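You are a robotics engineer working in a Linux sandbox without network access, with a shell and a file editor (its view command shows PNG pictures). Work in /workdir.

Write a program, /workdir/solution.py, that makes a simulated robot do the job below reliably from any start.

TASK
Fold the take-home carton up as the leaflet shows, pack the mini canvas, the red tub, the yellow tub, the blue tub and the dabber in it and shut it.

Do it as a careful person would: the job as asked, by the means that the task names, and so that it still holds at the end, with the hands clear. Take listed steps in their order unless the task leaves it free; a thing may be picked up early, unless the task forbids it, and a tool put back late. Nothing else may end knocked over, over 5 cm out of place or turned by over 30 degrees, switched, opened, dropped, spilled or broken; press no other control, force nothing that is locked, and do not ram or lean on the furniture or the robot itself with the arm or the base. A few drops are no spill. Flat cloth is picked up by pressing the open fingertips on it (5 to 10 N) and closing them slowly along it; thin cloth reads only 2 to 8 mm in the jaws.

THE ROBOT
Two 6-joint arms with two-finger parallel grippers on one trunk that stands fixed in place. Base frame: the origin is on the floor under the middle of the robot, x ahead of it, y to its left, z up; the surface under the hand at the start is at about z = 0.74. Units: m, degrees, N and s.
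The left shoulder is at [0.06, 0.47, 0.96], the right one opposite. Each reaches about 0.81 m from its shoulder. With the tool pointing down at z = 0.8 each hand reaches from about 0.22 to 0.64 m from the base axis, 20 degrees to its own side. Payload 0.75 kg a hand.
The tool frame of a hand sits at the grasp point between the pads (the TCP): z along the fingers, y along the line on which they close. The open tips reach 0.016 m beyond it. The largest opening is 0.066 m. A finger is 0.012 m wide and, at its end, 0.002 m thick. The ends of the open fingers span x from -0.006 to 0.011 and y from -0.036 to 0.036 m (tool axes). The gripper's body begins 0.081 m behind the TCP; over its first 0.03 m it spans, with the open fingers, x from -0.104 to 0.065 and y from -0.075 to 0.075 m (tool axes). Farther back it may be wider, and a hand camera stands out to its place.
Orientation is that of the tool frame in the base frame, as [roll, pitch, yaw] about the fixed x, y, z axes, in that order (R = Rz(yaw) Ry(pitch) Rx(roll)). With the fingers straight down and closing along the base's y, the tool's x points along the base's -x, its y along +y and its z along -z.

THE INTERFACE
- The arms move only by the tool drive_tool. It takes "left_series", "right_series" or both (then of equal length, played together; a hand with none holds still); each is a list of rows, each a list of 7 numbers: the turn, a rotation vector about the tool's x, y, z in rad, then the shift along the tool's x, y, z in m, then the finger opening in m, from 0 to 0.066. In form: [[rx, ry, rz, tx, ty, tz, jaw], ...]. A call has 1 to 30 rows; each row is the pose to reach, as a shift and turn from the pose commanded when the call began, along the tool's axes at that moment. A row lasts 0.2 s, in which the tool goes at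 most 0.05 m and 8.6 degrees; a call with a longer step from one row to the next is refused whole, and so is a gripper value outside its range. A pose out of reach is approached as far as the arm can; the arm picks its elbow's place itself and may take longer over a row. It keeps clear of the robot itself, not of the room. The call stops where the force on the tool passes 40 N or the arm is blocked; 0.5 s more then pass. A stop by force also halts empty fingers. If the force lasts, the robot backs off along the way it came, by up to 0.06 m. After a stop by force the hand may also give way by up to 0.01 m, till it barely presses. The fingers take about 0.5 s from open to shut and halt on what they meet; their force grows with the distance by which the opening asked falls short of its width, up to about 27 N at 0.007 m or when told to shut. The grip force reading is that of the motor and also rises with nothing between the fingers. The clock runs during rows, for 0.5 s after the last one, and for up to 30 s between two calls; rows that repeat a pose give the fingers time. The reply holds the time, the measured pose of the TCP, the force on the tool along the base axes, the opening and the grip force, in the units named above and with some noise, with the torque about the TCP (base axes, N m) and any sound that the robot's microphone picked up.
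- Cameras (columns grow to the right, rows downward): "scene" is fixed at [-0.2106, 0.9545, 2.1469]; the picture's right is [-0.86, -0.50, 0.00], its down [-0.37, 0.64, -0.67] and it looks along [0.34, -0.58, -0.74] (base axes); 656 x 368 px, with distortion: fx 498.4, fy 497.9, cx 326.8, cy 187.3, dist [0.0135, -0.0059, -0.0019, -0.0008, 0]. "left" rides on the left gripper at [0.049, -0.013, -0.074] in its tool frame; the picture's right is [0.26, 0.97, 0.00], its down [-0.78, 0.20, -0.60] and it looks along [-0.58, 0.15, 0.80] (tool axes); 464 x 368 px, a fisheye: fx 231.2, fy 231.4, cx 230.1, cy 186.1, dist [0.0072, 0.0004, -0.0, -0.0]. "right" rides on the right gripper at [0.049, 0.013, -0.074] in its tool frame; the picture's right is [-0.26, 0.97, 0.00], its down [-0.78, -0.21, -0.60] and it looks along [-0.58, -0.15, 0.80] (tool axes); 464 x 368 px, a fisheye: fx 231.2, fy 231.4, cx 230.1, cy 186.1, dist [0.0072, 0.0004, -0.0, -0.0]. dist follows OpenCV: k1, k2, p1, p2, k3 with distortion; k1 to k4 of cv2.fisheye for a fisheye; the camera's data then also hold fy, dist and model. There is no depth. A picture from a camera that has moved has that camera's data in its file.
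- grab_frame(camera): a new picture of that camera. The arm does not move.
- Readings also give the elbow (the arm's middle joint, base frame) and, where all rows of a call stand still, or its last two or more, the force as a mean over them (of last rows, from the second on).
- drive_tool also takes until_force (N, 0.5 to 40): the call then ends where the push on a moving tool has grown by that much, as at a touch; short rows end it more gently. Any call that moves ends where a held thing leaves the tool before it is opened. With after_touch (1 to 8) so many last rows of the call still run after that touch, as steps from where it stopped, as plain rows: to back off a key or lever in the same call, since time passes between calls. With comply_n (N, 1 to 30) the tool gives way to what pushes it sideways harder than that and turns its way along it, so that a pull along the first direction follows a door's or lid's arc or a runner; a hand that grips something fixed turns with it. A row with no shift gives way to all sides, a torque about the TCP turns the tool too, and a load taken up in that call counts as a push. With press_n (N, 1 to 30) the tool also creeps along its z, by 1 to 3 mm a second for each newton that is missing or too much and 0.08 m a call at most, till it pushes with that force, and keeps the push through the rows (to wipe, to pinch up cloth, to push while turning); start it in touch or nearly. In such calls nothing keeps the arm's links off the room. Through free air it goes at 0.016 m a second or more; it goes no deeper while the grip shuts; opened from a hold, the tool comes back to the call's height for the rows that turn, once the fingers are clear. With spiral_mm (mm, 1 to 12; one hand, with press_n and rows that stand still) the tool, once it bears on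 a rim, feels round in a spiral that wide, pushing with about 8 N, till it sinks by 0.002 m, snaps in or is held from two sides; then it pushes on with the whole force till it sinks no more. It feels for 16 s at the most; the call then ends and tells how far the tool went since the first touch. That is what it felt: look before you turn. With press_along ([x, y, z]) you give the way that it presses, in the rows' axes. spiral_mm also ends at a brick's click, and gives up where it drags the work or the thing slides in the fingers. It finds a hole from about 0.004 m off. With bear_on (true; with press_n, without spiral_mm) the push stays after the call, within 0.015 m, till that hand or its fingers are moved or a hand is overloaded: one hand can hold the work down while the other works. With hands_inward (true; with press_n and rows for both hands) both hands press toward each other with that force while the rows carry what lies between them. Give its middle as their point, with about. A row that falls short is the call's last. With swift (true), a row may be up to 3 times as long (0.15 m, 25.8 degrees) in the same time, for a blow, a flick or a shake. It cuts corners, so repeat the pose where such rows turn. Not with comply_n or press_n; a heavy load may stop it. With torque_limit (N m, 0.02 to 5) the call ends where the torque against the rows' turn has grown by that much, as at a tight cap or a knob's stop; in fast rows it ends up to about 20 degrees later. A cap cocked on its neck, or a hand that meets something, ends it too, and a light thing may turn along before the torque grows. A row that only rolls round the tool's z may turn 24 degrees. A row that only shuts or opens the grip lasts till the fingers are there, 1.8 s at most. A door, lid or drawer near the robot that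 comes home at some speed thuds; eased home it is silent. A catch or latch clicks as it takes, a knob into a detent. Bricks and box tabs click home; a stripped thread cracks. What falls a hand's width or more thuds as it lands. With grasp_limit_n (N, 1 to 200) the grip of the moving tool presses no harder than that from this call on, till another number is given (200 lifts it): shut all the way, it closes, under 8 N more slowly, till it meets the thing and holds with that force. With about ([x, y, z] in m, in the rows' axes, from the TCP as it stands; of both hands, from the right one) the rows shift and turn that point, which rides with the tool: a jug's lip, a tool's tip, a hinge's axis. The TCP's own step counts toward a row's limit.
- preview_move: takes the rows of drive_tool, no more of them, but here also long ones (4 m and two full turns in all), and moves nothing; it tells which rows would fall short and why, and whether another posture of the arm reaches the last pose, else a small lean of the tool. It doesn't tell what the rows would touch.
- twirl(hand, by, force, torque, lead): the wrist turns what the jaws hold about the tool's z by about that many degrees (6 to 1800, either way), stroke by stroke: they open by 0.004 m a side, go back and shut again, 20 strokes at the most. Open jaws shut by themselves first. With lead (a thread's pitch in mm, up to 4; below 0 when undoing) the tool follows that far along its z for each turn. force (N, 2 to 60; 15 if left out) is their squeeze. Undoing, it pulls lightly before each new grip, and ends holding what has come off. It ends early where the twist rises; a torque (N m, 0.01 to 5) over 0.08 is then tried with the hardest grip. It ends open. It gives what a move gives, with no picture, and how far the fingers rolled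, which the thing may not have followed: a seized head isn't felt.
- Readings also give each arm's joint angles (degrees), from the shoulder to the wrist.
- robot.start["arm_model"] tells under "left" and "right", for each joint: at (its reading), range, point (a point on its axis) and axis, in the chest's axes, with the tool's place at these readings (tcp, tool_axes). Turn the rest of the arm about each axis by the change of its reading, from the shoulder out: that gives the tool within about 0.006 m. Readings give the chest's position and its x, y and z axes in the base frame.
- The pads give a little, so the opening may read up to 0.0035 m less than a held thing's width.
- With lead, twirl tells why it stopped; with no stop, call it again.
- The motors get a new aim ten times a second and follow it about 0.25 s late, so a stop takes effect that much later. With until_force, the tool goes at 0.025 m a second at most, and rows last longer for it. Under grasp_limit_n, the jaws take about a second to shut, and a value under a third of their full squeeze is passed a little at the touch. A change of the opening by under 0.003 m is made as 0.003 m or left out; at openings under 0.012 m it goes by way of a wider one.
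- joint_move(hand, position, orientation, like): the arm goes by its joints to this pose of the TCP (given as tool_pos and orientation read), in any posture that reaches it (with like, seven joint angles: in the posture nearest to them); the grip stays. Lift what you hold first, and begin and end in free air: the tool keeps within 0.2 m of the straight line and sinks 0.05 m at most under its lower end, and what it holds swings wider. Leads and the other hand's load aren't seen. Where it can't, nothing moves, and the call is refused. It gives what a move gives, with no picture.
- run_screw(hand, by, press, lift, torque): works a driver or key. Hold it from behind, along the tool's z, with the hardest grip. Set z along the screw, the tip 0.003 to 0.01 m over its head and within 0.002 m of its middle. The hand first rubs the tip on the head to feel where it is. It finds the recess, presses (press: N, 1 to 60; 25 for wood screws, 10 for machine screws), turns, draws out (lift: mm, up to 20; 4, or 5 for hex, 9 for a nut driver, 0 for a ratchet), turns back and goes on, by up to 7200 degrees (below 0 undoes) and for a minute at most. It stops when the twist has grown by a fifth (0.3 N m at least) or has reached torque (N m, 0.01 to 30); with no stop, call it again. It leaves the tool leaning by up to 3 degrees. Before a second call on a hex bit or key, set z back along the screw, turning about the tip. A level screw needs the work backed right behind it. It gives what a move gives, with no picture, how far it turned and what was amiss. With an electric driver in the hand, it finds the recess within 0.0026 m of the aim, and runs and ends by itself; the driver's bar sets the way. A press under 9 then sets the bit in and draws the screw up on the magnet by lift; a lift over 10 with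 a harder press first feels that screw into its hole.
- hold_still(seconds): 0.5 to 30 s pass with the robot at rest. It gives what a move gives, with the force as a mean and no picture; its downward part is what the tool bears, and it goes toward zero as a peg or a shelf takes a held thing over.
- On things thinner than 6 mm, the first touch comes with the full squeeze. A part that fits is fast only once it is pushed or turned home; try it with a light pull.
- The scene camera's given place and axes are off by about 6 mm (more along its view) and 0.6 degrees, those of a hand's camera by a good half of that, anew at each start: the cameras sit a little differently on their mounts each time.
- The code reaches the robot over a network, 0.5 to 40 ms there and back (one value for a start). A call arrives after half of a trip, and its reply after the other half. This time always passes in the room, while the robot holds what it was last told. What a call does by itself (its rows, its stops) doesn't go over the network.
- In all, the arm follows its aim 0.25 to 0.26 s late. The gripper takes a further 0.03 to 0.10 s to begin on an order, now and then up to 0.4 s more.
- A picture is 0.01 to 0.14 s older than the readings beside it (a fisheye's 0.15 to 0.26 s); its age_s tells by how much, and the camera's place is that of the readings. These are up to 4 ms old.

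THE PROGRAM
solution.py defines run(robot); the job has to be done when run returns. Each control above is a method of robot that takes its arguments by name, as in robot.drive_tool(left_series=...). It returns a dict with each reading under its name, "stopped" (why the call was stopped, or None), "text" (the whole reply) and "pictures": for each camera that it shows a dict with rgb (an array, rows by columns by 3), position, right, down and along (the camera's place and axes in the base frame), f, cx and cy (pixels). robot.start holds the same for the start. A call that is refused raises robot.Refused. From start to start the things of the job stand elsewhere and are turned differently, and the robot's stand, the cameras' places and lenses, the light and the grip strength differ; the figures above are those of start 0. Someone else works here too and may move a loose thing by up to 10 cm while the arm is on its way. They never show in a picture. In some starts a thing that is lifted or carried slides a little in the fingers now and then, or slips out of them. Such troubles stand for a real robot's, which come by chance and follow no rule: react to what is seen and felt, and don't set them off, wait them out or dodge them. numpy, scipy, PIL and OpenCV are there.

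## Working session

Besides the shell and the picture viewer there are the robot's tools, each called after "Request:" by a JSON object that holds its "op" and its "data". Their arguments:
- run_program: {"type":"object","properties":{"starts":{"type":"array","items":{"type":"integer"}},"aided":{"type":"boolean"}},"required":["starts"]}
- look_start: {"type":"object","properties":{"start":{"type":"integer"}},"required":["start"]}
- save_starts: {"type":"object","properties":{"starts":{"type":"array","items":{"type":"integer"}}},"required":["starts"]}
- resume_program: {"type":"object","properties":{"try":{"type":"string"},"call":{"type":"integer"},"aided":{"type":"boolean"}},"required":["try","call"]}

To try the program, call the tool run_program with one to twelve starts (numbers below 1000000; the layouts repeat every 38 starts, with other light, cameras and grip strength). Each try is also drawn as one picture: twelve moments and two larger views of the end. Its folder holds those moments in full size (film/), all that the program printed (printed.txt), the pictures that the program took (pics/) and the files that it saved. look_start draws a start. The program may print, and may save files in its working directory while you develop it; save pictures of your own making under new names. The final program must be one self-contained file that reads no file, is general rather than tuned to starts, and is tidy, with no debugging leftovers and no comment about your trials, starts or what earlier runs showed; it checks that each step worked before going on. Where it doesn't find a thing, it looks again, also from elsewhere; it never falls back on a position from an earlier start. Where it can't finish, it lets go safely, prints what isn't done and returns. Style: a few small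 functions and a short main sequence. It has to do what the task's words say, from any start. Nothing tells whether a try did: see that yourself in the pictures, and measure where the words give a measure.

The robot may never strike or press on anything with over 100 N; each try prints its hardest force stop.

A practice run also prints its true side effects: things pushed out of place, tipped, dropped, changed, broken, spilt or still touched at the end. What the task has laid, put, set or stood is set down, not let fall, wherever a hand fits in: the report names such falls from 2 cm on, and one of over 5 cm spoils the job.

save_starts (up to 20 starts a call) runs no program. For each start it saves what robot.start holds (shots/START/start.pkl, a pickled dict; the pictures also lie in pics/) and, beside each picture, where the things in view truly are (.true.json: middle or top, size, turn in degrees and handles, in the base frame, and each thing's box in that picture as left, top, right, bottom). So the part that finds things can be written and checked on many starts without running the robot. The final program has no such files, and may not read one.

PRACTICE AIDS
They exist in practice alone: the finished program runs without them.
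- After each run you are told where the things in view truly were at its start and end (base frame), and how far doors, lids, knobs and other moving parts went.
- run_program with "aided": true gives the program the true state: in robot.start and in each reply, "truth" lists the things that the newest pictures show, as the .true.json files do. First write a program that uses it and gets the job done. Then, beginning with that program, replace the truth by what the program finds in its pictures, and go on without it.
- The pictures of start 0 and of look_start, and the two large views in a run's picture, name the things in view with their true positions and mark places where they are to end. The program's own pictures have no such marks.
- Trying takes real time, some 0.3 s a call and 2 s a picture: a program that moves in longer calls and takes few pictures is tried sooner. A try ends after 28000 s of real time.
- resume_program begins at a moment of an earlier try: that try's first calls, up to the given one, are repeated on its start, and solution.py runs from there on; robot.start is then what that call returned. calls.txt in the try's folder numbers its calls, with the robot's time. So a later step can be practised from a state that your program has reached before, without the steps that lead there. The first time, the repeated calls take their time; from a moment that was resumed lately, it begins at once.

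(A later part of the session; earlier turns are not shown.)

```bash
cd /workdir && cat src/01_geo.py src/02_kin.py src/03_model.py src/04_view.py
```

```text
"""Folds the take-home carton, packs the art things in it and shuts it.

The hand cameras keep track of the carton's place, its crease angles and the arms' own errors. Each fold is made by one
hand while the other holds the carton down, and is looked at afterwards and repeated if need be. Folded card springs
back, so every flap is taken well past the angle at which it is to stay.

Poses are 4 x 4 matrices in metres; angles are in degrees; places on the carton are in millimetres.
"""
import collections
import itertools
import re
import time

import cv2
import numpy as np
from scipy.spatial import ConvexHull
from scipy.spatial.transform import Rotation

HANDS = ('left', 'right')
X, Y, Z = np.eye(3)
OUTWARD = {'left': Y, 'right': -Y}
STILL = np.zeros(3)
TABLE_Z = 0.74


class Upset(Exception):
    """A move did not go as planned."""


class GaveUp(Exception):
    """The job can't be finished."""


# ---------------------------------------------------------------- Geometry

def sind(angle): return np.sin(np.radians(angle))
def cosd(angle): return np.cos(np.radians(angle))
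def way(angle): return np.exp(1j * np.radians(angle))
def norm(v): return np.linalg.norm(v, axis=-1)
def unit(v): return np.asarray(v, float) / (np.linalg.norm(v) + 1e-12)
def rot(axis, angle): return cv2.Rodrigues(unit(axis) * np.radians(angle))[0]
def inv(T): return pose(T[:3, :3].T, -T[:3, :3].T @ T[:3, 3])
def apply(T, points): return np.asarray(points) @ T[:3, :3].T + T[:3, 3]
def yaw_of(T): return np.degrees(np.arctan2(T[1, 0], T[0, 0]))
def on_table(x, y, yaw): return pose(rot(Z, yaw), [x, y, TABLE_Z])
def shifted(T, shift): return pose(T[:3, :3], T[:3, 3] + shift)
def raised(T, mm): return shifted(T, Z * mm / 1000)
def turn_between(A, B): return Rotation.from_matrix(B[:3, :3] @ A[:3, :3].T).as_rotvec()
def turned(T, turn, shift): return pose(cv2.Rodrigues(turn)[0] @ T[:3, :3], T[:3, 3] + shift)
def between(A, B, t): return turned(A, turn_between(A, B) * t, (B - A)[:3, 3] * t)
def steps(start, end, size): return np.linspace(start, end, int(abs(end - start) / size) + 2)
def other(hand): return HANDS[hand == 'left']


def pose(R, place):
    T = np.eye(4)
    T[:3, :3], T[:3, 3] = R, place
    return T


def downward(closing):
    """The tool's axes with the fingers straight down, closing along a level direction."""
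    return np.column_stack([np.cross(Z, closing), closing, -Z])


# ---------------------------------------------------------------- The arms' build

SHOULDER = {'left': np.array([0.06, 0.47, 0.96]), 'right': np.array([0.06, -0.47, 0.96])}
UPPER, KINK, FORE, HAND = np.hypot(0.3, 0.06), np.degrees(np.arctan(0.2)), 0.3, 0.1997
TOOL = np.array([[0, 0, 1], [0, 1, 0], [-1, 0, 0.]])
SENSE = {'left': np.array([-1, 1, 1, -1, 1, -1]), 'right': np.ones(6)}
JOINT_RANGE = np.array([[-174, -103, 22, -174, -104, -174], [174, 69, 177, 174, 125, 174]])
OPEN = 0.066
TIP = np.array([0.0037, 0, 0.016])
FINGER = np.array([(-1.2, 0, 16), (8.6, 0, 16), (8.6, 2.2, 16), (21, 18, -28), (28, 27, -50), (19, 28, -52), (16, 26, -76),
                   (19, 8, -89), (-27, 0, -60)]) / 1000
BULK = np.array([(0, y, -92, 23) for y in (-56, -28, 0, 28, 56)]
                + [(-76, 0, -120, 33), (-35, 0, -120, 33), (42, -10, -88, 24), (42, 10, -88, 24), (0, 0, -160, 36), (0, 0, -200, 40)]) / 1000


def chain(hand, q):
    """The tool's pose at these joint angles, and each joint's point and axis."""
    waist, shoulder = rot(Z, q[0]), SHOULDER[hand]
    elbow = shoulder + waist @ rot(Y, q[1] + KINK) @ Z * UPPER
    fore = waist @ rot(Y, q[1] + q[2] - 90)
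    wrist, rolled = elbow + fore[:, 0] * FORE, fore @ rot(X, q[3])
    last = rolled @ rot(Y, q[4]) @ rot(X, q[5])
    return (pose(last @ TOOL, wrist + last[:, 0] * HAND), np.array([shoulder, shoulder, elbow, wrist, wrist, wrist]),
            np.array([Z, waist[:, 1], waist[:, 1], fore[:, 0], rolled[:, 1], last[:, 0]]))


def to_wrist(hand, T):
    return T[:3, 3] - HAND * T[:3, 2] - SHOULDER[hand]


def solve(hand, T):
    """The joint angles that bring the tool to a pose, or as near as the stretched arm gets."""
    d = to_wrist(hand, T)
    waist = np.degrees(np.arctan2(d[1], d[0]))
    bend = np.degrees(np.arccos(np.clip((d @ d - UPPER ** 2 - FORE ** 2) / (2 * UPPER * FORE), -1, 0.987)))
    lean = np.degrees(np.arctan2(np.hypot(d[0], d[1]), d[2])) - np.angle(UPPER + FORE * way(bend), deg=True)
    M = (rot(Z, waist) @ rot(Y, lean + bend - 90)).T @ T[:3, :3] @ TOOL.T
    wrist = np.degrees([np.arctan2(M[1, 0], -M[2, 0]), np.arccos(np.clip(M[0, 0], -1, 1)), np.arctan2(M[0, 1], M[0, 2])])
    return np.array([waist, lean - KINK, bend + KINK, *wrist])


def jacobian(hand, q):
    """The tool's turn and shift for each joint's turn, and for a plain shift."""
    T, points, axes = chain(hand, q)
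    return np.block([[axes.T, np.zeros((3, 3))], [np.cross(axes, T[:3, 3] - points).T, np.eye(3)]])


def fingertips(T, gap):
    return apply(T, [TIP - Y * gap / 2, TIP + Y * gap / 2])


def balls(hand, T):
    """Centres and radii of spheres that cover a gripper's body and its forearm."""
    elbow, wrist = chain(hand, solve(hand, T))[1][2:4]
    return np.vstack([apply(T, BULK[:, :3]), np.linspace(elbow, wrist, 6)[:-1]]), np.r_[BULK[:, 3], [0.04] * 5]


def comfort(hand, poses):
    """How many degrees the arm has left to its nearest limit on its way through these poses."""
    q = np.unwrap([solve(hand, T) for T in poses], period=360, axis=0).T
    beyond = np.clip(norm([to_wrist(hand, T) for T in poses]) - 0.604, 0, None)
    return np.min([70 - q[1], (q[2] - 25) / 2 - 300 * beyond, (176 - q[2]) / 2, q[4] - 12, 126 - q[4], *(175 - abs(q[[3, 5]])) / 2])


# ---------------------------------------------------------------- The carton's build
# Its frame lies under the middle of the base, with y toward the lid. L and R are its left and right as seen from the front
# wall; fear and bear are the front and back ears.

CARD = 0.0028
SPAN = dict(side=48.5, front=48.2, top=6.8, inner=44.6, back=48., lid=183.2, wing=40.6, flap=38.7)
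SLOTS = [np.array([(k * 33, -92.1), (k * 69.5, -92.1), (k * 69.5, -87.3), (k * 33, -87.3)][::-k]) / 1000 for k in (-1, 1)]


def cut_blank():
    """For each panel its parent, a point on its crease, the crease's axis and its outline on the flat blank."""
    middle = dict(base=(None, 0, 1, [(91.5, -96.5), (91.5, 96.5)]),
                  front=('base', -96.5, -1, [(93.6, -144.7), (93.6, -96.5)]),
                  top=('front', -144.7, -1, [(89.7, -151.5), (90, -144.7)]),
                  inner=('top', -151.5, -1, [(32.5, -196.1), (35, -199), (66, -199), (68.5, -196.1), (86.6, -196.1), (89.7, -151.5)]),
                  back=('base', 96.5, 1, [(92, 96.5), (92, 144.5)]),
                  lid=('back', 144.5, 1, [(86.7, 144.5), (86.7, 327.7)]),
                  flap=('lid', 327.7, 1, [(81.5, 327.7), (69.5, 366.4)]))
    right = dict(side=('base', (91.5, 0), (0, -1), [(91.5, -93.3), (140, -93.3), (140, 93.3), (91.5, 93.3)]),
                 fear=('side', (0, -93.3), (-1, 0), [(95.3, -152), (128, -152), (138.1, -133), (138.1, -93.3), (95.3, -93.3)]),
                 bear=('side', (0, 93.3), (1, 0), [(95.3, 93.3), (138.1, 93.3), (138.1, 128), (128, 147.1), (95.3, 147.1)]),
                 wing=('lid', (86.7, 0), (0, -1), [(86.7, 149.2), (97, 152.4), (107, 160.6), (117, 173.6), (127.3, 193), (127.3, 304.5), (86.7, 320.2)]))
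    panels = {name: (parent, (0, y), (sense, 0), half + [(-u, v) for u, v in half[::-1]]) for name, (parent, y, sense, half) in middle.items()}
    for (end, k), (name, (parent, point, axis, outline)) in itertools.product((('L', -1), ('R', 1)), right.items()):
        panels[name + end] = parent + end * (parent in right), (k * point[0], point[1]), (axis[0], k * axis[1]), [(k * u, v) for u, v in outline][::k]
    return {name: (parent, np.array([*point, 500 * CARD]) / 1000, np.array([*axis, 0.]), np.array(outline) / 1000)
            for name, (parent, point, axis, outline) in panels.items()}


PANELS = cut_blank()
NAMES = list(PANELS)
HINGES = NAMES[1:]


def lineage(name):
    return [] if name == 'base' else lineage(PANELS[name][0]) + [name]


def fold(angles):
    """Each panel's pose in the carton's frame at these crease angles."""
    frames = {'base': np.eye(4)}
    for name in HINGES:
        parent, point, axis, _ = PANELS[name]
        R = rot(axis, angles.get(name, 0.))
        frames[name] = frames[parent] @ pose(R, point - R @ point)
    return frames


def hull(outline):
    """Outward normals and distances of the lines that bound an outline."""
    planes = ConvexHull(outline).equations
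    return planes[:, :2], -planes[:, 2]


def beyond(bounds, points):
    """How far points lie outside a hull, seen from above; below 0 inside it."""
    return (points[..., :2] @ bounds[0].T - bounds[1]).max(-1)


MOVED_BY = np.array([[hinge in lineage(name) for hinge in HINGES] for name in NAMES])
HULLS = [hull(PANELS[name][3]) for name in NAMES]


def border_points():
    """Points along the panels' borders: panel, place, outward normal, and the panel that is creased on there (or -1)."""
    found = []
    for i, name in enumerate(NAMES):
        for outline in [PANELS[name][3]] + SLOTS * (name == 'base'):
            for a, b in zip(outline, np.roll(outline, -1, 0)):
                out, count = unit([(b - a)[1], -(b - a)[0]]), round(norm(b - a) / 0.005)
                for p in a + np.outer(np.arange(count) + 0.5, b - a) / max(count, 1):
                    joined = [j for j, bounds in enumerate(HULLS) if j != i and beyond(bounds, p + 0.0005 * out) < 0]
                    if not joined or joined[0] > i:
                        found += [(i, (*p, z), (*out, 0), joined[0] if joined else -1) for z in (0, CARD)]
    return [np.array(column) for column in zip(*found)]


EDGE_PANEL, EDGE_POINT, EDGE_OUT, EDGE_CREASE = border_points()


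def panel_hits(frames, eye, points):
    """For each panel, where the line of sight to each point meets it (1 is at the point), or inf."""
    hits = np.full((len(NAMES), len(points)), np.inf)
    for i, bounds in enumerate(HULLS):
        start = apply(inv(frames[i]), eye)
        ray = apply(inv(frames[i]), points) - start
        for z in (0.0003, CARD - 0.0003):
            t = (z - start[2]) / np.where(abs(ray[:, 2]) < 1e-9, 1e-9, ray[:, 2])
            hits[i] = np.minimum(hits[i], np.where((beyond(bounds, start + ray * t[:, None]) < -0.0003) & (t > 0), t, np.inf))
    return hits


# ---------------------------------------------------------------- The hand cameras

class Camera:
    """A hand camera: its fisheye lens, and its mount on the tool as fitted to the fingers in its picture."""

    def __init__(self, picture, tool, gap):
        self.f = np.array([picture['f'], picture.get('fy', picture['f'])])
        self.centre = np.array([picture['cx'], picture['cy']])
        self.bend = [*np.asarray(picture.get('dist', []), float)[3::-1], 1]
        axes = Rotation.from_matrix(np.column_stack([picture['right'], picture['down'], picture['along']])).as_matrix()
        self.mount = self.fit_mount(picture['rgb'].max(2), inv(tool) @ pose(axes, picture['position']), gap)
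        self.tint = np.zeros(3)

    def project(self, points, eye):
        p = apply(inv(eye), points)
        off_axis = np.hypot(p[..., 0], p[..., 1]) + 1e-12
        angle = np.arctan2(off_axis, p[..., 2])
        return p[..., :2] * (angle * np.polyval(self.bend, angle * angle) / off_axis)[..., None] * self.f + self.centre

    @staticmethod
    def finger_edges(gap):
        """Points on the fingers' outlines, with the direction of each."""
        lines = [((-1.18, .03, 16), (-.346, .092, -1), np.linspace(2, 50, 20), 1), ((-1.18, .03, 16), (1, 0, 0), np.linspace(1.95, 7.8, 6), -1),
                 ((8.57, 2.2, 16), (.209, .406, -1), np.linspace(2, 35, 20), -1)]
        both = [((np.add(start, np.multiply(along, d)) / 1000 + Y * gap / 2) * [1, k, 1], np.multiply(along, [1, k, 1]) * k * sense)
                for k in (-1, 1) for start, along, spread, sense in lines for d in spread]
        return map(np.array, zip(*both))

    def fit_mount(self, grey, given, gap):
        points, along = self.finger_edges(gap)
        x, prior = np.zeros(6), np.diag(np.repeat([0.005, 0.0035], 3) ** -2)
        def seen(x, shift=0.): return self.project(points + shift, turned(given, x[:3], x[3:]))
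        for reach in (25, 15, 8, 4, 3, 2):
            uv = seen(x)
            normal = (seen(x, along * 1e-4) - uv)[:, ::-1] * [-1, 1]
            normal /= norm(normal)[:, None]
            d = np.arange(-reach - 1, reach + 1.01, 0.5)
            lines = (uv[:, None] + normal[:, None] * d[:, None]).astype(np.float32)
            smooth = cv2.GaussianBlur(np.minimum(grey, 255 if reach < 5 else 110).astype(np.float32), (0, 0), 0.7)
            profile, d = cv2.remap(smooth, lines[..., 0], lines[..., 1], cv2.INTER_LINEAR), d[1:-1]
            rise = np.clip(profile[:, 2:] - profile[:, :-2], 0, None)
            from_dark = rise * (profile[:, 1:-1] < 170)
            peak = (from_dark * np.exp(-0.5 * (d / reach) ** 2)).argmax(1)
            mass = (rise * (abs(np.arange(len(d)) - peak[:, None]) <= 3)) ** 2
            found = uv + normal * (mass @ d / (mass.sum(1) + 1e-9))[:, None]
            for _ in range(6):
                miss, *nudged = [((seen(x + 1e-5 * e) - found) * normal).sum(1) for e in np.eye(7, 6, -1)]
                J = (nudged - miss).T / 1e-5
                weight = (from_dark.max(1) > 5) / (max(0.5, reach / 4) ** 2 + miss ** 2)
                x = x - np.linalg.solve(J.T @ (J * weight[:, None]) + prior, J.T @ (weight * miss) + prior @ x)
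        return turned(given, x[:3], x[3:])


class View:
    """A hand camera's picture with the arm's readings; blind marks the fingers and whatever is too dark to judge."""

    def __init__(self, rgb, camera, arm):
        self.rgb, self.camera, self.hand, self.read, self.q = rgb, camera, arm.hand, arm.read, arm.q
        self.eye = arm.read @ camera.mount
        self.fingers = np.zeros(rgb.shape[:2], np.uint8)
        cv2.circle(self.fingers, tuple(map(int, camera.centre)), 550, 1, 640)
        for k in (-1, 1):
            finger = camera.project((FINGER + Y * arm.gap / 2) * [1, k, 1], camera.mount)
            cv2.fillConvexPoly(self.fingers, cv2.convexHull(finger.astype(np.int32)), 1)
        light = np.percentile(rgb[self.fingers == 0][:, 0], 85)
        dark = cv2.morphologyEx((rgb.max(2) < 0.33 * light).astype(np.uint8), cv2.MORPH_OPEN, np.ones((6, 6)))
        self.blind = cv2.dilate(dark | self.fingers, np.ones((7, 7))).astype(np.float32)
        self.log = np.log(rgb.astype(np.float32) + 8)
        self.shade, self.warmth = np.log(rgb[..., 0] + np.float32(0.25 * light)), self.log[..., 0] - self.log[..., 1]

    def edge_profiles(self, uv, normal, kind, outline, reach):
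        """Shifts along each edge's normal, how strongly the picture shows the edge at each, and which edges are hidden."""
        fine = 2 if reach < 8 else 1
        d, two = np.arange(-reach - 2, reach + 2.1, 1 / fine), 2 * fine

        def sample(image, aside, border=0):
            lines = (uv[:, None] + normal[:, None] * d[:, None] + aside * normal[:, None, ::-1] * [1, -1]).astype(np.float32)
            return cv2.remap(image, lines[..., 0], lines[..., 1], cv2.INTER_LINEAR, borderValue=border)

        def across(image, blur):
            image = cv2.GaussianBlur(image, (0, 0), blur + reach / 25)
            profile = sum(sample(image, aside) for aside in (-2, 0, 2)) / 3
            return profile, profile[:, fine:-3 * fine] - profile[:, 3 * fine:-fine]

        shade, drop = across(self.shade, 0.6)
        groove = np.minimum(shade[:, :-2 * two], shade[:, 2 * two:]) - shade[:, two:-two]
        strength = np.choose(kind[:, None], [drop, -drop, 1.5 * abs(drop), 3 * groove])
        strength = np.maximum(strength, outline[:, None] * np.maximum(0.4 * abs(drop), 2 * (across(self.warmth, 1.2)[1] - 0.012)))
        hidden = sample(self.blind, 0, 1)[:, two:-two] > 0
        return d[two:-two], np.where(hidden, 0, strength), hidden[:, hidden.shape[1] // 2]
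```

```bash
cd /workdir && cat src/05_track.py src/06_find.py; cat b.sh r.sh g.sh seg.sh final.py; cat dev/lab2.py
```

```text
# ---------------------------------------------------------------- Keeping track of the carton

class Belief:
    """A Kalman filter over the carton's pose, its crease angles and the errors of both arms."""
    ANGLES, ARM = slice(6, 20), {'left': slice(20, 29), 'right': slice(29, 38)}

    def __init__(self):
        self.start, self.x = on_table(0, 0, 0), np.zeros(38)
        self.P = np.diag(np.square([0.003] * 20 + [*np.radians([0.5, 0.6, 0.8, 2, 2, 2]), 0.002, 0.002, 0.002] * 2))
        self.views, self.score, self.edges, self.found = None, 0., np.zeros(len(NAMES)), np.zeros(len(NAMES))

    @property
    def share(self): return self.found.sum() / (self.edges.sum() + 5)
    def carton(self): return turned(self.start, self.x[:3], self.x[3:6])
    def angles(self): return dict(zip(HINGES, np.degrees(self.x[self.ANGLES])))
    def frames(self): return self.carton() @ np.array([*fold(self.angles()).values()])
    def loosen(self, part, sd): self.P[part, part] += np.diag(np.square(sd))

    def points(self):
        frames = self.frames()[EDGE_PANEL]
        return np.einsum('nij,nj->ni', frames[:, :3, :3], EDGE_POINT) + frames[:, :3, 3]

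    def anew(self, parts=(), values=(), sds=()):
        """A copy with some parts of the state set afresh."""
        new = Belief()
        new.start, new.x, new.P = self.start, self.x.copy(), self.P.copy()
        for i, value, sd in zip(parts, values, sds):
            new.P[i, :] = new.P[:, i] = 0
            new.x[i], new.P[i, i] = value, sd ** 2
        return new

    def guessing(self, angles, sd=7):
        return self.anew([6 + HINGES.index(name) for name in angles], np.radians([*angles.values()]), [np.radians(sd)] * len(angles))

    def jostled(self, shift):
        """A copy in which the carton may have been pushed by about this much."""
        new = self.anew()
        new.loosen(slice(2, 5), [5 * shift, shift, shift])
        return new

    def placed(self, T, shift=0.012, turn=3):
        """A copy in which the carton lies flat on the table within about this much of a pose."""
        new = self.anew(range(6), [0] * 6, [0.003, 0.003, np.radians(turn), shift, shift, 0.0003])
        new.start = on_table(*T[:2, 3], yaw_of(T))
        return new

    def true_tool(self, hand, T, q, sense=1):
        """Where a tool that is read at T really is; with sense -1, the reverse."""
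        error = sense * jacobian(hand, q) @ self.x[self.ARM[hand]]
        return turned(T, error[:3], error[3:])

    def eye(self, view):
        return self.true_tool(view.hand, view.read, view.q) @ view.camera.mount

    def sight(self, view):
        """The edges in view: pixel, normal, kind (face, far side of a cut, fold, flat crease), whether they lie against the
        table, the derivative of their shift by the state, their panel and their weight."""
        frames, eye, project = self.frames(), self.eye(view), view.camera.project
        R, top, crease = frames[EDGE_PANEL, :3, :3], EDGE_POINT[:, 2] > 0, EDGE_CREASE >= 0
        bend = np.where(crease, self.x[5 + EDGE_CREASE], 0)
        out, up = np.einsum('nij,nj->ni', R, EDGE_OUT), R[:, :, 2] * np.where(top, 1, -1)[:, None]
        p = self.points() - out * (top * np.tan(np.clip(bend, 0, 2.1) / 2) * CARD / 2)[:, None]
        uv, far = project(p, eye), norm(eye[:3, 3] - p)
        face, cut = (((eye[:3, 3] - p) * normal).sum(1) / far > 0.05 for normal in (up, out))
        k = np.flatnonzero((face | cut & ~crease) & (uv > 3).all(1) & (uv < np.subtract(view.rgb.shape[1::-1], 4)).all(1) & (p[:, 2] > TABLE_Z - 0.02))
        k = k[view.fingers[uv[k, 1].astype(int), uv[k, 0].astype(int)] == 0]
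        hits = panel_hits(frames, eye[:3, 3], p[k])
        for own in (EDGE_PANEL, np.where(crease, EDGE_CREASE, EDGE_PANEL)):
            hits[own[k], np.arange(len(k))] = np.inf
        clear = hits.min(0) > 1 - 0.0005 / far[k]
        k, backed = k[clear], np.isfinite(hits.min(0)[clear])
        p, uv, face, cut, crease, bend, out, up = (a[k] for a in (p, uv, face, cut, crease, bend, out, up))
        by_shift = np.stack([(project(p + 1e-4 * e, eye) - uv) / 1e-4 for e in np.eye(3)], -1)
        along = np.einsum('nij,nj->ni', by_shift, np.cross(up, out))
        normal = along[:, ::-1] * [1, -1] / norm(along)[:, None]
        normal *= np.sign(np.einsum('ni,nij,nj->n', normal, by_shift, np.where(face[:, None], out, up)))[:, None]
        g = np.einsum('ni,nij->nj', normal, by_shift)
        J = np.zeros((len(k), 38))
        J[:, :6] = np.c_[np.cross(p - frames[0, :3, 3], g), g]
        for j, name in enumerate(HINGES):
            J[:, 6 + j] = MOVED_BY[EDGE_PANEL[k], j] * (np.cross(p - apply(frames[j + 1], PANELS[name][1]), g) @ frames[j + 1, :3, :3] @ PANELS[name][2])
        J[:, self.ARM[view.hand]] = -np.c_[np.cross(p - view.read[:3, 3], g), g] @ jacobian(view.hand, view.q)
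        kind = np.where(crease, np.where(abs(bend) < 0.45, 3, 2), np.where(face, np.where(cut | ~backed, 0, 2), 1))
        thin = abs((g * up).sum(1)) * CARD < 2.5
        outline = ~backed & (kind != 3) & (~cut | crease | thin & (p[:, 2] > TABLE_Z + 0.015))
        weight = np.clip(norm(along) / 800, 0, 1) * ~(thin & (kind == 1)) * np.array([1, 0.5, 0.5, 0.25])[kind]
        return [a[weight > 0] for a in (uv, normal, kind, outline, J, EDGE_PANEL[k], weight)]

    def fitted(self, view):
        """A copy that is fitted to a picture, with each panel's edges in view, those that were found, and a score to compare guesses by."""
        new, info = self.anew(), np.linalg.inv(self.P)
        for doubt in (1, 0.6, 0.35, 0.2, 0.12, 0.07, 0.04, 0, 0):
            uv, normal, kind, outline, J, panel, weight = new.sight(view)
            if len(uv) < 15:
                return self.anew()
            sd = np.clip(doubt * np.sqrt(((J @ self.P) * J).sum(1)), 0, 20) + 0.8
            d, strength, hidden = view.edge_profiles(uv, normal, kind, outline, int(min(40, 2.5 * np.percentile(sd, 90))))
            before, after = np.roll(strength, 1, 1), np.roll(strength, -1, 1)
            likely = ((strength >= before) & (strength > after) & (abs(d) < d[-1])) * np.clip((strength - 0.012) / 0.08, 0, 1) * (1 + strength)
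            at = d + (d[1] - d[0]) * np.clip((after - before) / (2 * (2 * strength - before - after) + 1e-6), -0.5, 0.5)
            weight, change = weight * ~hidden, np.zeros(38)
            for _ in range(4):
                pull = likely * np.exp(-0.5 * ((at - (J @ change)[:, None]) / sd[:, None]) ** 2)
                total = pull.sum(1)
                trust = weight / (total + 0.15) / (2 * sd) ** 2
                A = J.T @ (J * (trust * total)[:, None]) + info
                change = np.linalg.solve(A, J.T @ (trust * (pull * at).sum(1)) - info @ (new.x - self.x))
            new.x += change
        P, moved = np.linalg.inv(A), new.x - self.x
        new.edges, new.found = (np.bincount(panel, part, len(NAMES)) for part in (weight, weight * (total > 0.15)))
        new.P, new.score = (P + P.T) / 2, (1.7 * new.found - 0.7 * new.edges).sum() - 0.5 * moved @ info @ moved
        new.debug = uv, normal, kind, hidden, total, (pull * at).sum(1) / (total + 1e-9) #dev
        return new

    def seeing(self, views):
        """A copy that is fitted to those of the pictures that bear it out."""
        new, fits = self.anew(), []
        for view in views:
            fits.append(new.fitted(view))
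            new = fits[-1] if fits[-1].share > 0.45 else new
        new.views = views
        new.score, new.edges, new.found = (sum(parts) for parts in zip(*((fit.score, fit.edges, fit.found) for fit in fits)))
        new.fits = " ".join(f"{fit.share:.2f}x{fit.edges.sum():.0f}" for fit in fits) #dev
        return new

    def mended(self, views, fixed):
        """This fitted belief, or a clearly better one with other angles for the panels that fit worst."""
        best, lack = self, (self.edges - 1.3 * self.found) * [name in HINGES and name not in fixed for name in NAMES]
        for i in [i for i in lack.argsort()[:-3:-1] if lack[i] > 3]:
            angles = best.angles()[NAMES[i]] + np.array([0, -14, 14, -30, 30, -48])
            same, *others = (best.guessing({NAMES[i]: angle}, 6).seeing(views) for angle in angles[(angles > -25) & (angles < 115) | (angles == angles[0])])
            rivals = [rival for rival in others if rival.found[i] > max(same.found[i] + 4, 0.75 * rival.edges[i]) and rival.score > same.score + 6]
            best = max(rivals, key=lambda belief: belief.score, default=same if same.found[i] > best.found[i] + 4 else best)
        return best


# ---------------------------------------------------------------- Finding things by their colours

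# By how much redder (a), yellower (b) and brighter (v) than the table they are, in logarithms.
COLOURS = dict(table=lambda a, b, v: (abs(a) < .035) & (abs(b) < .08) & (v < .3),
               card=lambda a, b, v: ((a > .04) | (v > .3)) & (a < .18) & (abs(b) < .16),
               board=lambda a, b, v: (a > .2) & (a < .55) & (b > .08) & (b < .65),
               wood=lambda a, b, v: (a > .2) & (a < .55) & (b > .15) & (b < .65) & (v > -.36),
               dark=lambda a, b, v: (a < .2) & (abs(b) < .25) & (v < -.45),
               red=lambda a, b, v: a > .62,
               yellow=lambda a, b, v: (a > 0) & (a < .5) & (b > .7),
               blue=lambda a, b, v: (a < .12) & (b < -.33),
               sky=lambda a, b, v: (a < .06) & (b < -.09) & (b > -.42) & (v > -.2),
               grass=lambda a, b, v: (a < .17) & (b > .35))


def prism(outline, low, high): return np.array([(x, y, z) for x, y in outline for z in (low, high)]) / 1000
def block(x0, x1, y0, y1, low, high): return prism(itertools.product((x0, x1), (y0, y1)), low, high)
def carton_shape(angles): return [('card', apply(F, prism(PANELS[name][3] * 1000, 0, CARD * 1000))) for name, F in fold(angles).items()]


TUB = prism([(18 * cosd(a), 18 * sind(a)) for a in range(0, 360, 30)], 0, 20)
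BOARD = block(-120, 120, -45, 45, 0, 6)
BOARD_HULL = hull(BOARD[::2, :2])
SHAPES = {'mini canvas': [('sky', block(-35, 35, 4, 25, 16, 16)), ('grass', block(-35, 35, -25, 2, 16, 16))],
          'red tub': [('red', TUB)], 'yellow tub': [('yellow', TUB)], 'blue tub': [('blue', TUB)],
          'dabber': [('wood', block(-45, 24, -7.5, 7.5, 8.5, 8.5)), ('dark', block(26, 45, -8, 8, 8.5, 8.5))]}


def table_tint(views):
    """The table's colour in one camera: the greener of the plain greys ahead."""
    ahead, found = np.array([*itertools.product(np.arange(0.36, 0.75, 0.006), np.arange(-0.6, 0.6, 0.006), [TABLE_Z])]), []
    for view in views:
        uv = view.camera.project(ahead, view.eye)
        u, v = uv[norm(uv - view.camera.centre) < 175].astype(int).T
        colour = cv2.blur(view.log, (3, 3))[v, u]
        colour = colour[(colour.min(1) > 4.2) & (np.ptp(colour, axis=1) < 0.4)]
        green = colour[:, 1] - colour[:, 0]
        found.append(colour[green.argsort()[int(0.6 * len(green)):]])
    colour = np.vstack(found)
    return np.median(colour - colour.mean(1, keepdims=True), 0)


def evidence(view, colour):
    """For each pixel 1 where it has this colour, -1 where it has another and 0 where that can't be told."""
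    c = cv2.GaussianBlur(view.log, (0, 0), 0.8) - view.camera.tint
    a, b, v = c[..., 0] - c[..., 1], c[..., 1] - c[..., 2], c.mean(2)
    table = COLOURS['table'](a, b, 0) & (view.blind == 0) & (view.rgb.max(2) < 240)
    v = v - np.median(v[table] if table.sum() > 2000 else v[view.blind == 0] - 0.3)
    unknown = (view.fingers > 0) | COLOURS['dark'](a, b, v + 0.25) & (colour != 'dark')
    return np.where(unknown, 0, 2. * COLOURS[colour](a, b, v) - 1).astype(np.float32)


def plan_view(view, colour, centre, cells, size):
    """The evidence for a colour as it falls on the level plane through centre; rows run along x."""
    k = np.arange(-cells, cells + 1) * size
    uv = view.camera.project(centre + np.stack(np.broadcast_arrays(k[:, None], k, 0.), -1), view.eye).astype(np.float32)
    return cv2.remap(evidence(view, colour), uv[..., 0], uv[..., 1], cv2.INTER_LINEAR)


def find(views, shape, near, reach, yaws, size):
    """Where on the level of near a shape's coloured parts match these views best: a score of up to 1, and the pose."""
    points, colours = np.vstack([part for _, part in shape]), {colour for colour, _ in shape}
    centre, cells = near + Z * np.median(points[:, 2]), int(reach / size)
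    half = int((norm(points[:, :2]).max() + 0.6 * np.ptp(points[:, 2])) / size) + 8
    plans, best = [{colour: plan_view(view, colour, centre, cells + half, size) for colour in colours} for view in views], (-np.inf, None)
    for yaw in yaws:
        sums = dict.fromkeys(colours, 0)
        for view, plan in zip(views, plans):
            eye, masks = view.eye[:3, 3], {colour: np.zeros((2 * half + 1,) * 2, np.float32) for colour in colours}
            for colour, part in shape:
                rays = part @ rot(Z, yaw).T + near - eye
                cast = (eye - centre + rays * (centre[2] - eye[2]) / np.minimum(rays[:, 2:], -0.02)) / size + half
                cv2.fillConvexPoly(masks[colour], cv2.convexHull((cast[:, 1::-1] * 16).astype(np.int32)), 1, shift=4)
            whole = np.max([*masks.values()], 0)
            around = cv2.dilate(whole, np.ones((11, 11))) - whole
            for colour, mask in masks.items():
                sums[colour] += np.array([cv2.matchTemplate(seen, area / (area.sum() + 1e-3), cv2.TM_CCORR)
                                          for area in (mask, around) for seen in (np.maximum(plan[colour], 0), abs(plan[colour]))])
        each = [hit / (seen + 0.15) - (spilt + 0.05) / (seen_around + 0.1) for hit, seen, spilt, seen_around in sums.values()]
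        score = (np.mean(each, 0) + np.min(each, 0)) / 2
        if score.max() > best[0]:
            i, j = np.unravel_index(score.argmax(), score.shape)
            best = score.max(), pose(rot(Z, yaw), near + size * np.array([i - cells, j - cells, 0]))
    return best


def table_edge(views):
    """How far ahead the table begins."""
    rows = sum(plan_view(view, 'table', np.array([0.3, 0, TABLE_Z]), 125, 0.004) for view in views).sum(1)
    return 0.3 + (np.convolve(rows, [1] * 6 + [-1] * 6, 'same')[90:150].argmax() - 35.5) * 0.004


#!/bin/bash
# b.sh "OPT dict" [extra dev files]: development build
cd /workdir; O=${1:-"{}"}; shift; { cat src/[01]*.py; echo; echo "OPT = $O"; cat dev/lab2.py; for f in "$@"; do cat dev/$f; done; } > solution.py; python3 -m py_compile solution.py
#!/bin/bash
# r.sh try call "OPT" files...
T=$1; N=$2; shift 2; /workdir/b.sh "$@"
python3 - <<PY
import pickle,glob
S=pickle.load(open(sorted(glob.glob('/workdir/runs/$T*'))[0]+'/states.pkl','rb'))
open('/workdir/solution.py','a').write('\nRESUME=($N,%r)\n'%S[$N])
PY
#!/bin/bash
# very brief log
W=${W:-400} ./f.sh runs/$1/log.txt | sed 's/stopped in row [0-9]* //; s/the force on the tool passed its limit/F/; s/(the readings[^)]*)//; s/; the commanded pose is now the measured one//; s/np.float64//g; s/ hand)/)/; s/\[ */[/; s/  */ /g; s/0\.\([0-9][0-9][0-9]\)/.\1/g; s/start_flap/sf/; s/^ACT //; s/fold_ear/fe/; s/the carton does not look as expected/UNEXP/' | grep -v '^ *!! [0-9]* .*F at\|^ board' | sed 's/^ here \([^;]*\);.*/ here \1/' | cut -c1-${C:-130}
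#!/bin/bash
# seg.sh run from to: the log between two marks
awk -v a=$2 -v b=$3 '/^== mark/{on=($3>=a && $3<b)} on' runs/$1/log.txt | sed 's/stopped in row . //; s/the force on the tool passed its limit/F/; s/(the readings.*//; s/np.float64//g' | grep -v '^UPSET.*F at\|^== mark' | cut -c1-${W:-170}
"""Builds the final solution.py from src, without the development lines."""
import glob, re, sys
text = ''.join(open(f).read() for f in sorted(glob.glob('/workdir/src/[01]*.py')))
text = ''.join(l for l in text.splitlines(True) if not l.rstrip().endswith('#dev'))
text = re.sub(r""", tag=(f?'[^']*'|name)""", '', text)
text = re.sub(r'\n{4,}', '\n\n\n', text).rstrip() + '\n'
assert not re.search(r'\btag\b|#dev|truth|\.state\(|\bmark\(|debug', text), re.findall(r'.*(?:\btag\b|#dev|truth|\.state\(|\bmark\(|debug).*', text)
open(sys.argv[1] if len(sys.argv) > 1 else '/workdir/solution.py', 'w').write(text)
compile(text, 'solution.py', 'exec'); print(len(text.splitlines()), 'lines', len(text), 'chars')


# ================================================================ development harness
import builtins, pickle, traceback
np.set_printoptions(suppress=True, linewidth=200)
SIM = globals().get('SIM'); OPT = globals().get('OPT', {})
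if not SIM:
    _LOG = open('log.txt', 'w')
    def print(*a): builtins.print(*a, file=_LOG); _LOG.flush()
NICE = {'left side':'sideL','right side':'sideR','left front ear':'fearL','right front ear':'fearR','left back ear':'bearL','right back ear':'bearR','front wall':'front','wall top':'top','inner wall':'inner','back wall':'back','lid':'lid','lid flap':'flap','left lid wing':'wingL','right lid wing':'wingR'}
VIEW = dict(az=-100, el=15, width=.45)
def _bel(b): return {k: v for k, v in b.__dict__.items() if k not in ('debug', 'views')}
def _revive(cls, d): o = cls.__new__(cls); o.__dict__.update(d); return o
class Counted:
    def __init__(s, robot, n=0): s._r = robot; s.n = n; s.start = robot.start; s.Refused = robot.Refused; s.rig = None; s.states = {}; s.clock = 0
    def __getattr__(s, name):
        def call(**kw):
            s.n += 1; r = getattr(s._r, name)(**kw); s.clock = r.get('clock', s.clock)
            if s.rig: s.rig.note(r)
            if name == 'grab_frame' and s.rig: s.rig.seen.update(s.rig.fresh)
            return r
        return call
class Lab(Rig):
    def __init__(s, robot):
        s.truth = {}; s.fresh = set(); s.seen = set(); s.said = {}; s.moan = None; s.step = 0; s.last_fit = ''; super().__init__(robot); s.note(robot.start); robot.rig = s
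    def note(s, r):
        if r.get('truth'): s.fresh = set()
        for t in r.get('truth') or []:
            n = t['name'].replace('take-home ', '').replace('carton ', ''); n = NICE.get(n, n); s.truth[n] = t; s.fresh.add(n)
    def take(s, r):
        super().take(r)
        extra = [l for l in r['text'].split('\n') if l and not l.startswith(('left_', 'right_', 'clock', 'chest', 'stops so far', 'left joints', 'right joints'))]
        if extra or r['stopped']:
            m = ' '.join(extra or [r['stopped']]).replace(', approached as far as the arm can', '').replace('(the readings are from after the stop)', '').replace('the commanded pose is now the measured one', '')[:170]; key = ''.join(c for c in m if c.isalpha())
            if key != s.moan: print('   !!', s.robot.n, m)
            s.moan = key
        if SIM and SIM.hits: print('   !! hits', s.robot.n, SIM.hits); SIM.hits = {}
    def views(s, hands):
        s.seen = set(); return super().views(hands)
    def keep(s, views, beliefs, tag):
        if SIM: return OPT.get('looks') and SIM.frames.extend(cv2.resize(v.rgb, OPT['view']['size']) for v in views)
        pics = [dict(cam=v.hand, jpg=cv2.imencode('.jpg', v.rgb, [cv2.IMWRITE_JPEG_QUALITY, 93])[1], read=v.read, q=v.q, gap=s.arm[v.hand].gap, camera=v.camera.__dict__) for v in views]
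        pickle.dump(dict(n=s.robot.n, tag=tag, doing=s.doing, pics=pics, beliefs=[_bel(b) for b in beliefs], truth={n: s.truth[n] for n in s.seen}), open('log.pkl', 'ab'))
    def really(s, name, view):
        s.keep([view], [s.belief], name); t = s.truth.get(name) if name in s.seen else None
        return f"true {t['centre']} {t['yaw']}" if t else ''
    def errors(s, b):
        out = {n: b.angles()[n] - s.truth[n]['now'] for n in HINGES if n in s.seen}
        if 'carton' in s.seen:
            t = s.truth['carton']; C = b.carton(); out.update(mm=1000 * norm(C[:2, 3] - t['centre'][:2]), yaw=yaw_of(C) - t['yaw'])
        return out
    def told(s, views, beliefs, best):
        s.keep(views, beliefs, 'look'); e = s.errors(best)
        print(f" see {s.robot.n} {''.join(v.hand[0] for v in views)} {best.share:.2f} {best.fits}", ' '.join(f'{n}{v:+.0f}' for n, v in e.items() if abs(v) > (3.5 if n != 'mm' else 7)))
        if best.share > .5:
            wrong = {n: s.truth[n]['now'] for n in HINGES if abs(e.get(n, 0)) > 20}
            if wrong or e.get('mm', 0) > 25: print('WRONG', s.robot.n, {n: round(v) for n, v in e.items() if abs(v) > 20})
            if wrong and OPT.get('mend'): best.__dict__.update({k: v for k, v in best.guessing(wrong, 3).__dict__.items() if k in 'xP'})
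    def report(s):
        a = s.belief.angles(); C = s.belief.carton(); was = s.__dict__.setdefault('reported', {}); out = []
        for n in HINGES:
            t = s.truth.get(n, {}).get('now', np.nan) if n in s.seen else np.nan
            if abs(a[n] - was.get(n, 0)) > 4 or abs(a[n] - t) > 6: out.append(f'{n}={a[n]:.0f}({t:.0f})'); was[n] = a[n]
        print(f'  -> {s.robot.n} t={s.robot.clock:.0f}', C[:2, 3].round(3), round(yaw_of(C)), *out)
    def state(s, tag, *hands, view=None, both=0):
        if not OPT.get('log', 1): return
        C = s.belief.carton(); out = f' #{s.robot.n} {tag}'
        for h in hands:
            a = s.arm[h]
            if h != hands[0] and not both: out += f' | hold {norm(a.force):.0f}'; continue
            out += f" | {h[0]} {(apply(inv(C) @ s.tool(h), TIP) * 1000).round(0)} e{(C[:3, :3].T @ (a.read - a.goal)[:3, 3] * 1000).round(0)} F{(C[:3, :3].T @ a.force).round(0)} gap {a.gap * 1000:.1f}/{a.grip:.0f}"
        new = {n: s.truth[n]['now'] for n in HINGES if n in s.fresh and abs(s.truth[n]['now'] - s.said.get(n, 0)) > 1.6}; s.said.update(new)
        t = s.truth.get('carton'); out += ' | ' + ' '.join(f'{n}={v:.0f}' for n, v in new.items()) + (f" | {t['centre']} {t['yaw']} {t['tilt']}" if t else '')
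        print(out.replace('. ', ' ').replace('.]', ']').replace('  ', ' ').replace('[ ', '['))
        if SIM and OPT.get('touch'): print('      ', SIM.touch())
        if SIM and OPT.get('view'): SIM.view(**{**VIEW, **OPT['view']}, tag=tag)
def mark(g, step):
    late = not isinstance(step, str) and g.robot.clock > OPT.get('until', 1e9)
    if not isinstance(step, str): g.step = [any(x is step for x in st) for st in STAGES].index(True); step = step.name
    if OPT.get('upto') == step or late: raise KeyboardInterrupt
    print(f'== mark {g.robot.n} {step}')
    d = {k: v for k, v in g.__dict__.items() if k not in ('robot', 'arm', 'belief', 'camera', 'bars')}
    d['done'] = [(x.what, x.name) for x, v in g.bars.items() if v == x.keep]
    d.update(arm={h: dict(a.__dict__, load=a.load and tuple(a.load)) for h, a in g.arm.items()}, camera={h: c.__dict__ for h, c in g.camera.items()}, belief=_bel(g.belief))
    if SIM: return pickle.dump((SIM.state(), pickle.dumps(d)), open(f"/workdir/scratch/marks/{OPT.get('id', 'a')}{g.robot.n}.pkl", 'wb'))
    g.robot.states[g.robot.n] = pickle.dumps(d); pickle.dump(g.robot.states, open('states.pkl', 'wb'))
def _rig(r):
    st = globals().get('RESUME')
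    if not st: return Lab(r)
    d = pickle.loads(st[1]); g = _revive(Lab, d); g.arm = {h: _revive(Arm, dict(a, load=a['load'] and Load(*a['load']))) for h, a in d['arm'].items()}
    g.camera = {h: _revive(Camera, c) for h, c in d['camera'].items()}; g.belief = _revive(Belief, dict(d['belief'], views=None)); g.robot = r; r.rig = g; r.n = st[0]
    g.bars = {x: x.keep for st in STAGES for x in st if (x.what, x.name) in d.get('done', [])}
    return g
def run(robot):
    g = _rig(Counted(robot))
    try:
        if 'main' in globals(): main(g)
        else:
            if not globals().get('RESUME'):
                if SIM and OPT.get('first'):
                    g.step = [any(x.name == OPT['first'] for x in st) for st in STAGES].index(True); setup(g)
                    g.bars = {x: -99 for x in itertools.takewhile(lambda x: x.name != OPT['first'], STAGES[g.step])}
                else: survey(g)
            for k, stage in list(enumerate(STAGES))[g.step:]:
                if k: g.locked = TRAY
                if k == 3 and OPT.get('nopack'): continue
                work_through(g, [x for x in stage if g.bars.get(x) != -99]); print('DONE', k, round(g.robot.clock))
            print('FINISHED')
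    except KeyboardInterrupt: mark(g, 'end'); return g
    except (GaveUp, Upset) as why: print('GAVEUP', why)
    except Exception: print('ERROR', traceback.format_exc())
    mark(g, 'end'); stand_back(g)
    if not SIM: g.robot.grab_frame(camera='scene')
    return g
def setup(g):
    t = g.truth['carton']; g.belief = g.belief.placed(on_table(*t['centre'][:2], t['yaw']), .003, 1).guessing({n: g.truth[n]['now'] for n in HINGES}, 2); g.near_edge = SIM.P['edge']
    g.boards = [on_table(x, y, yaw + 90) for x, y, yaw in SIM.P['boards'] or []]
    views = views_from(g, STATIONS[1])
    for hand, camera in g.camera.items(): camera.tint = table_tint([view for view in views if view.hand == hand])
    g.adopt(views, [g.belief])
```

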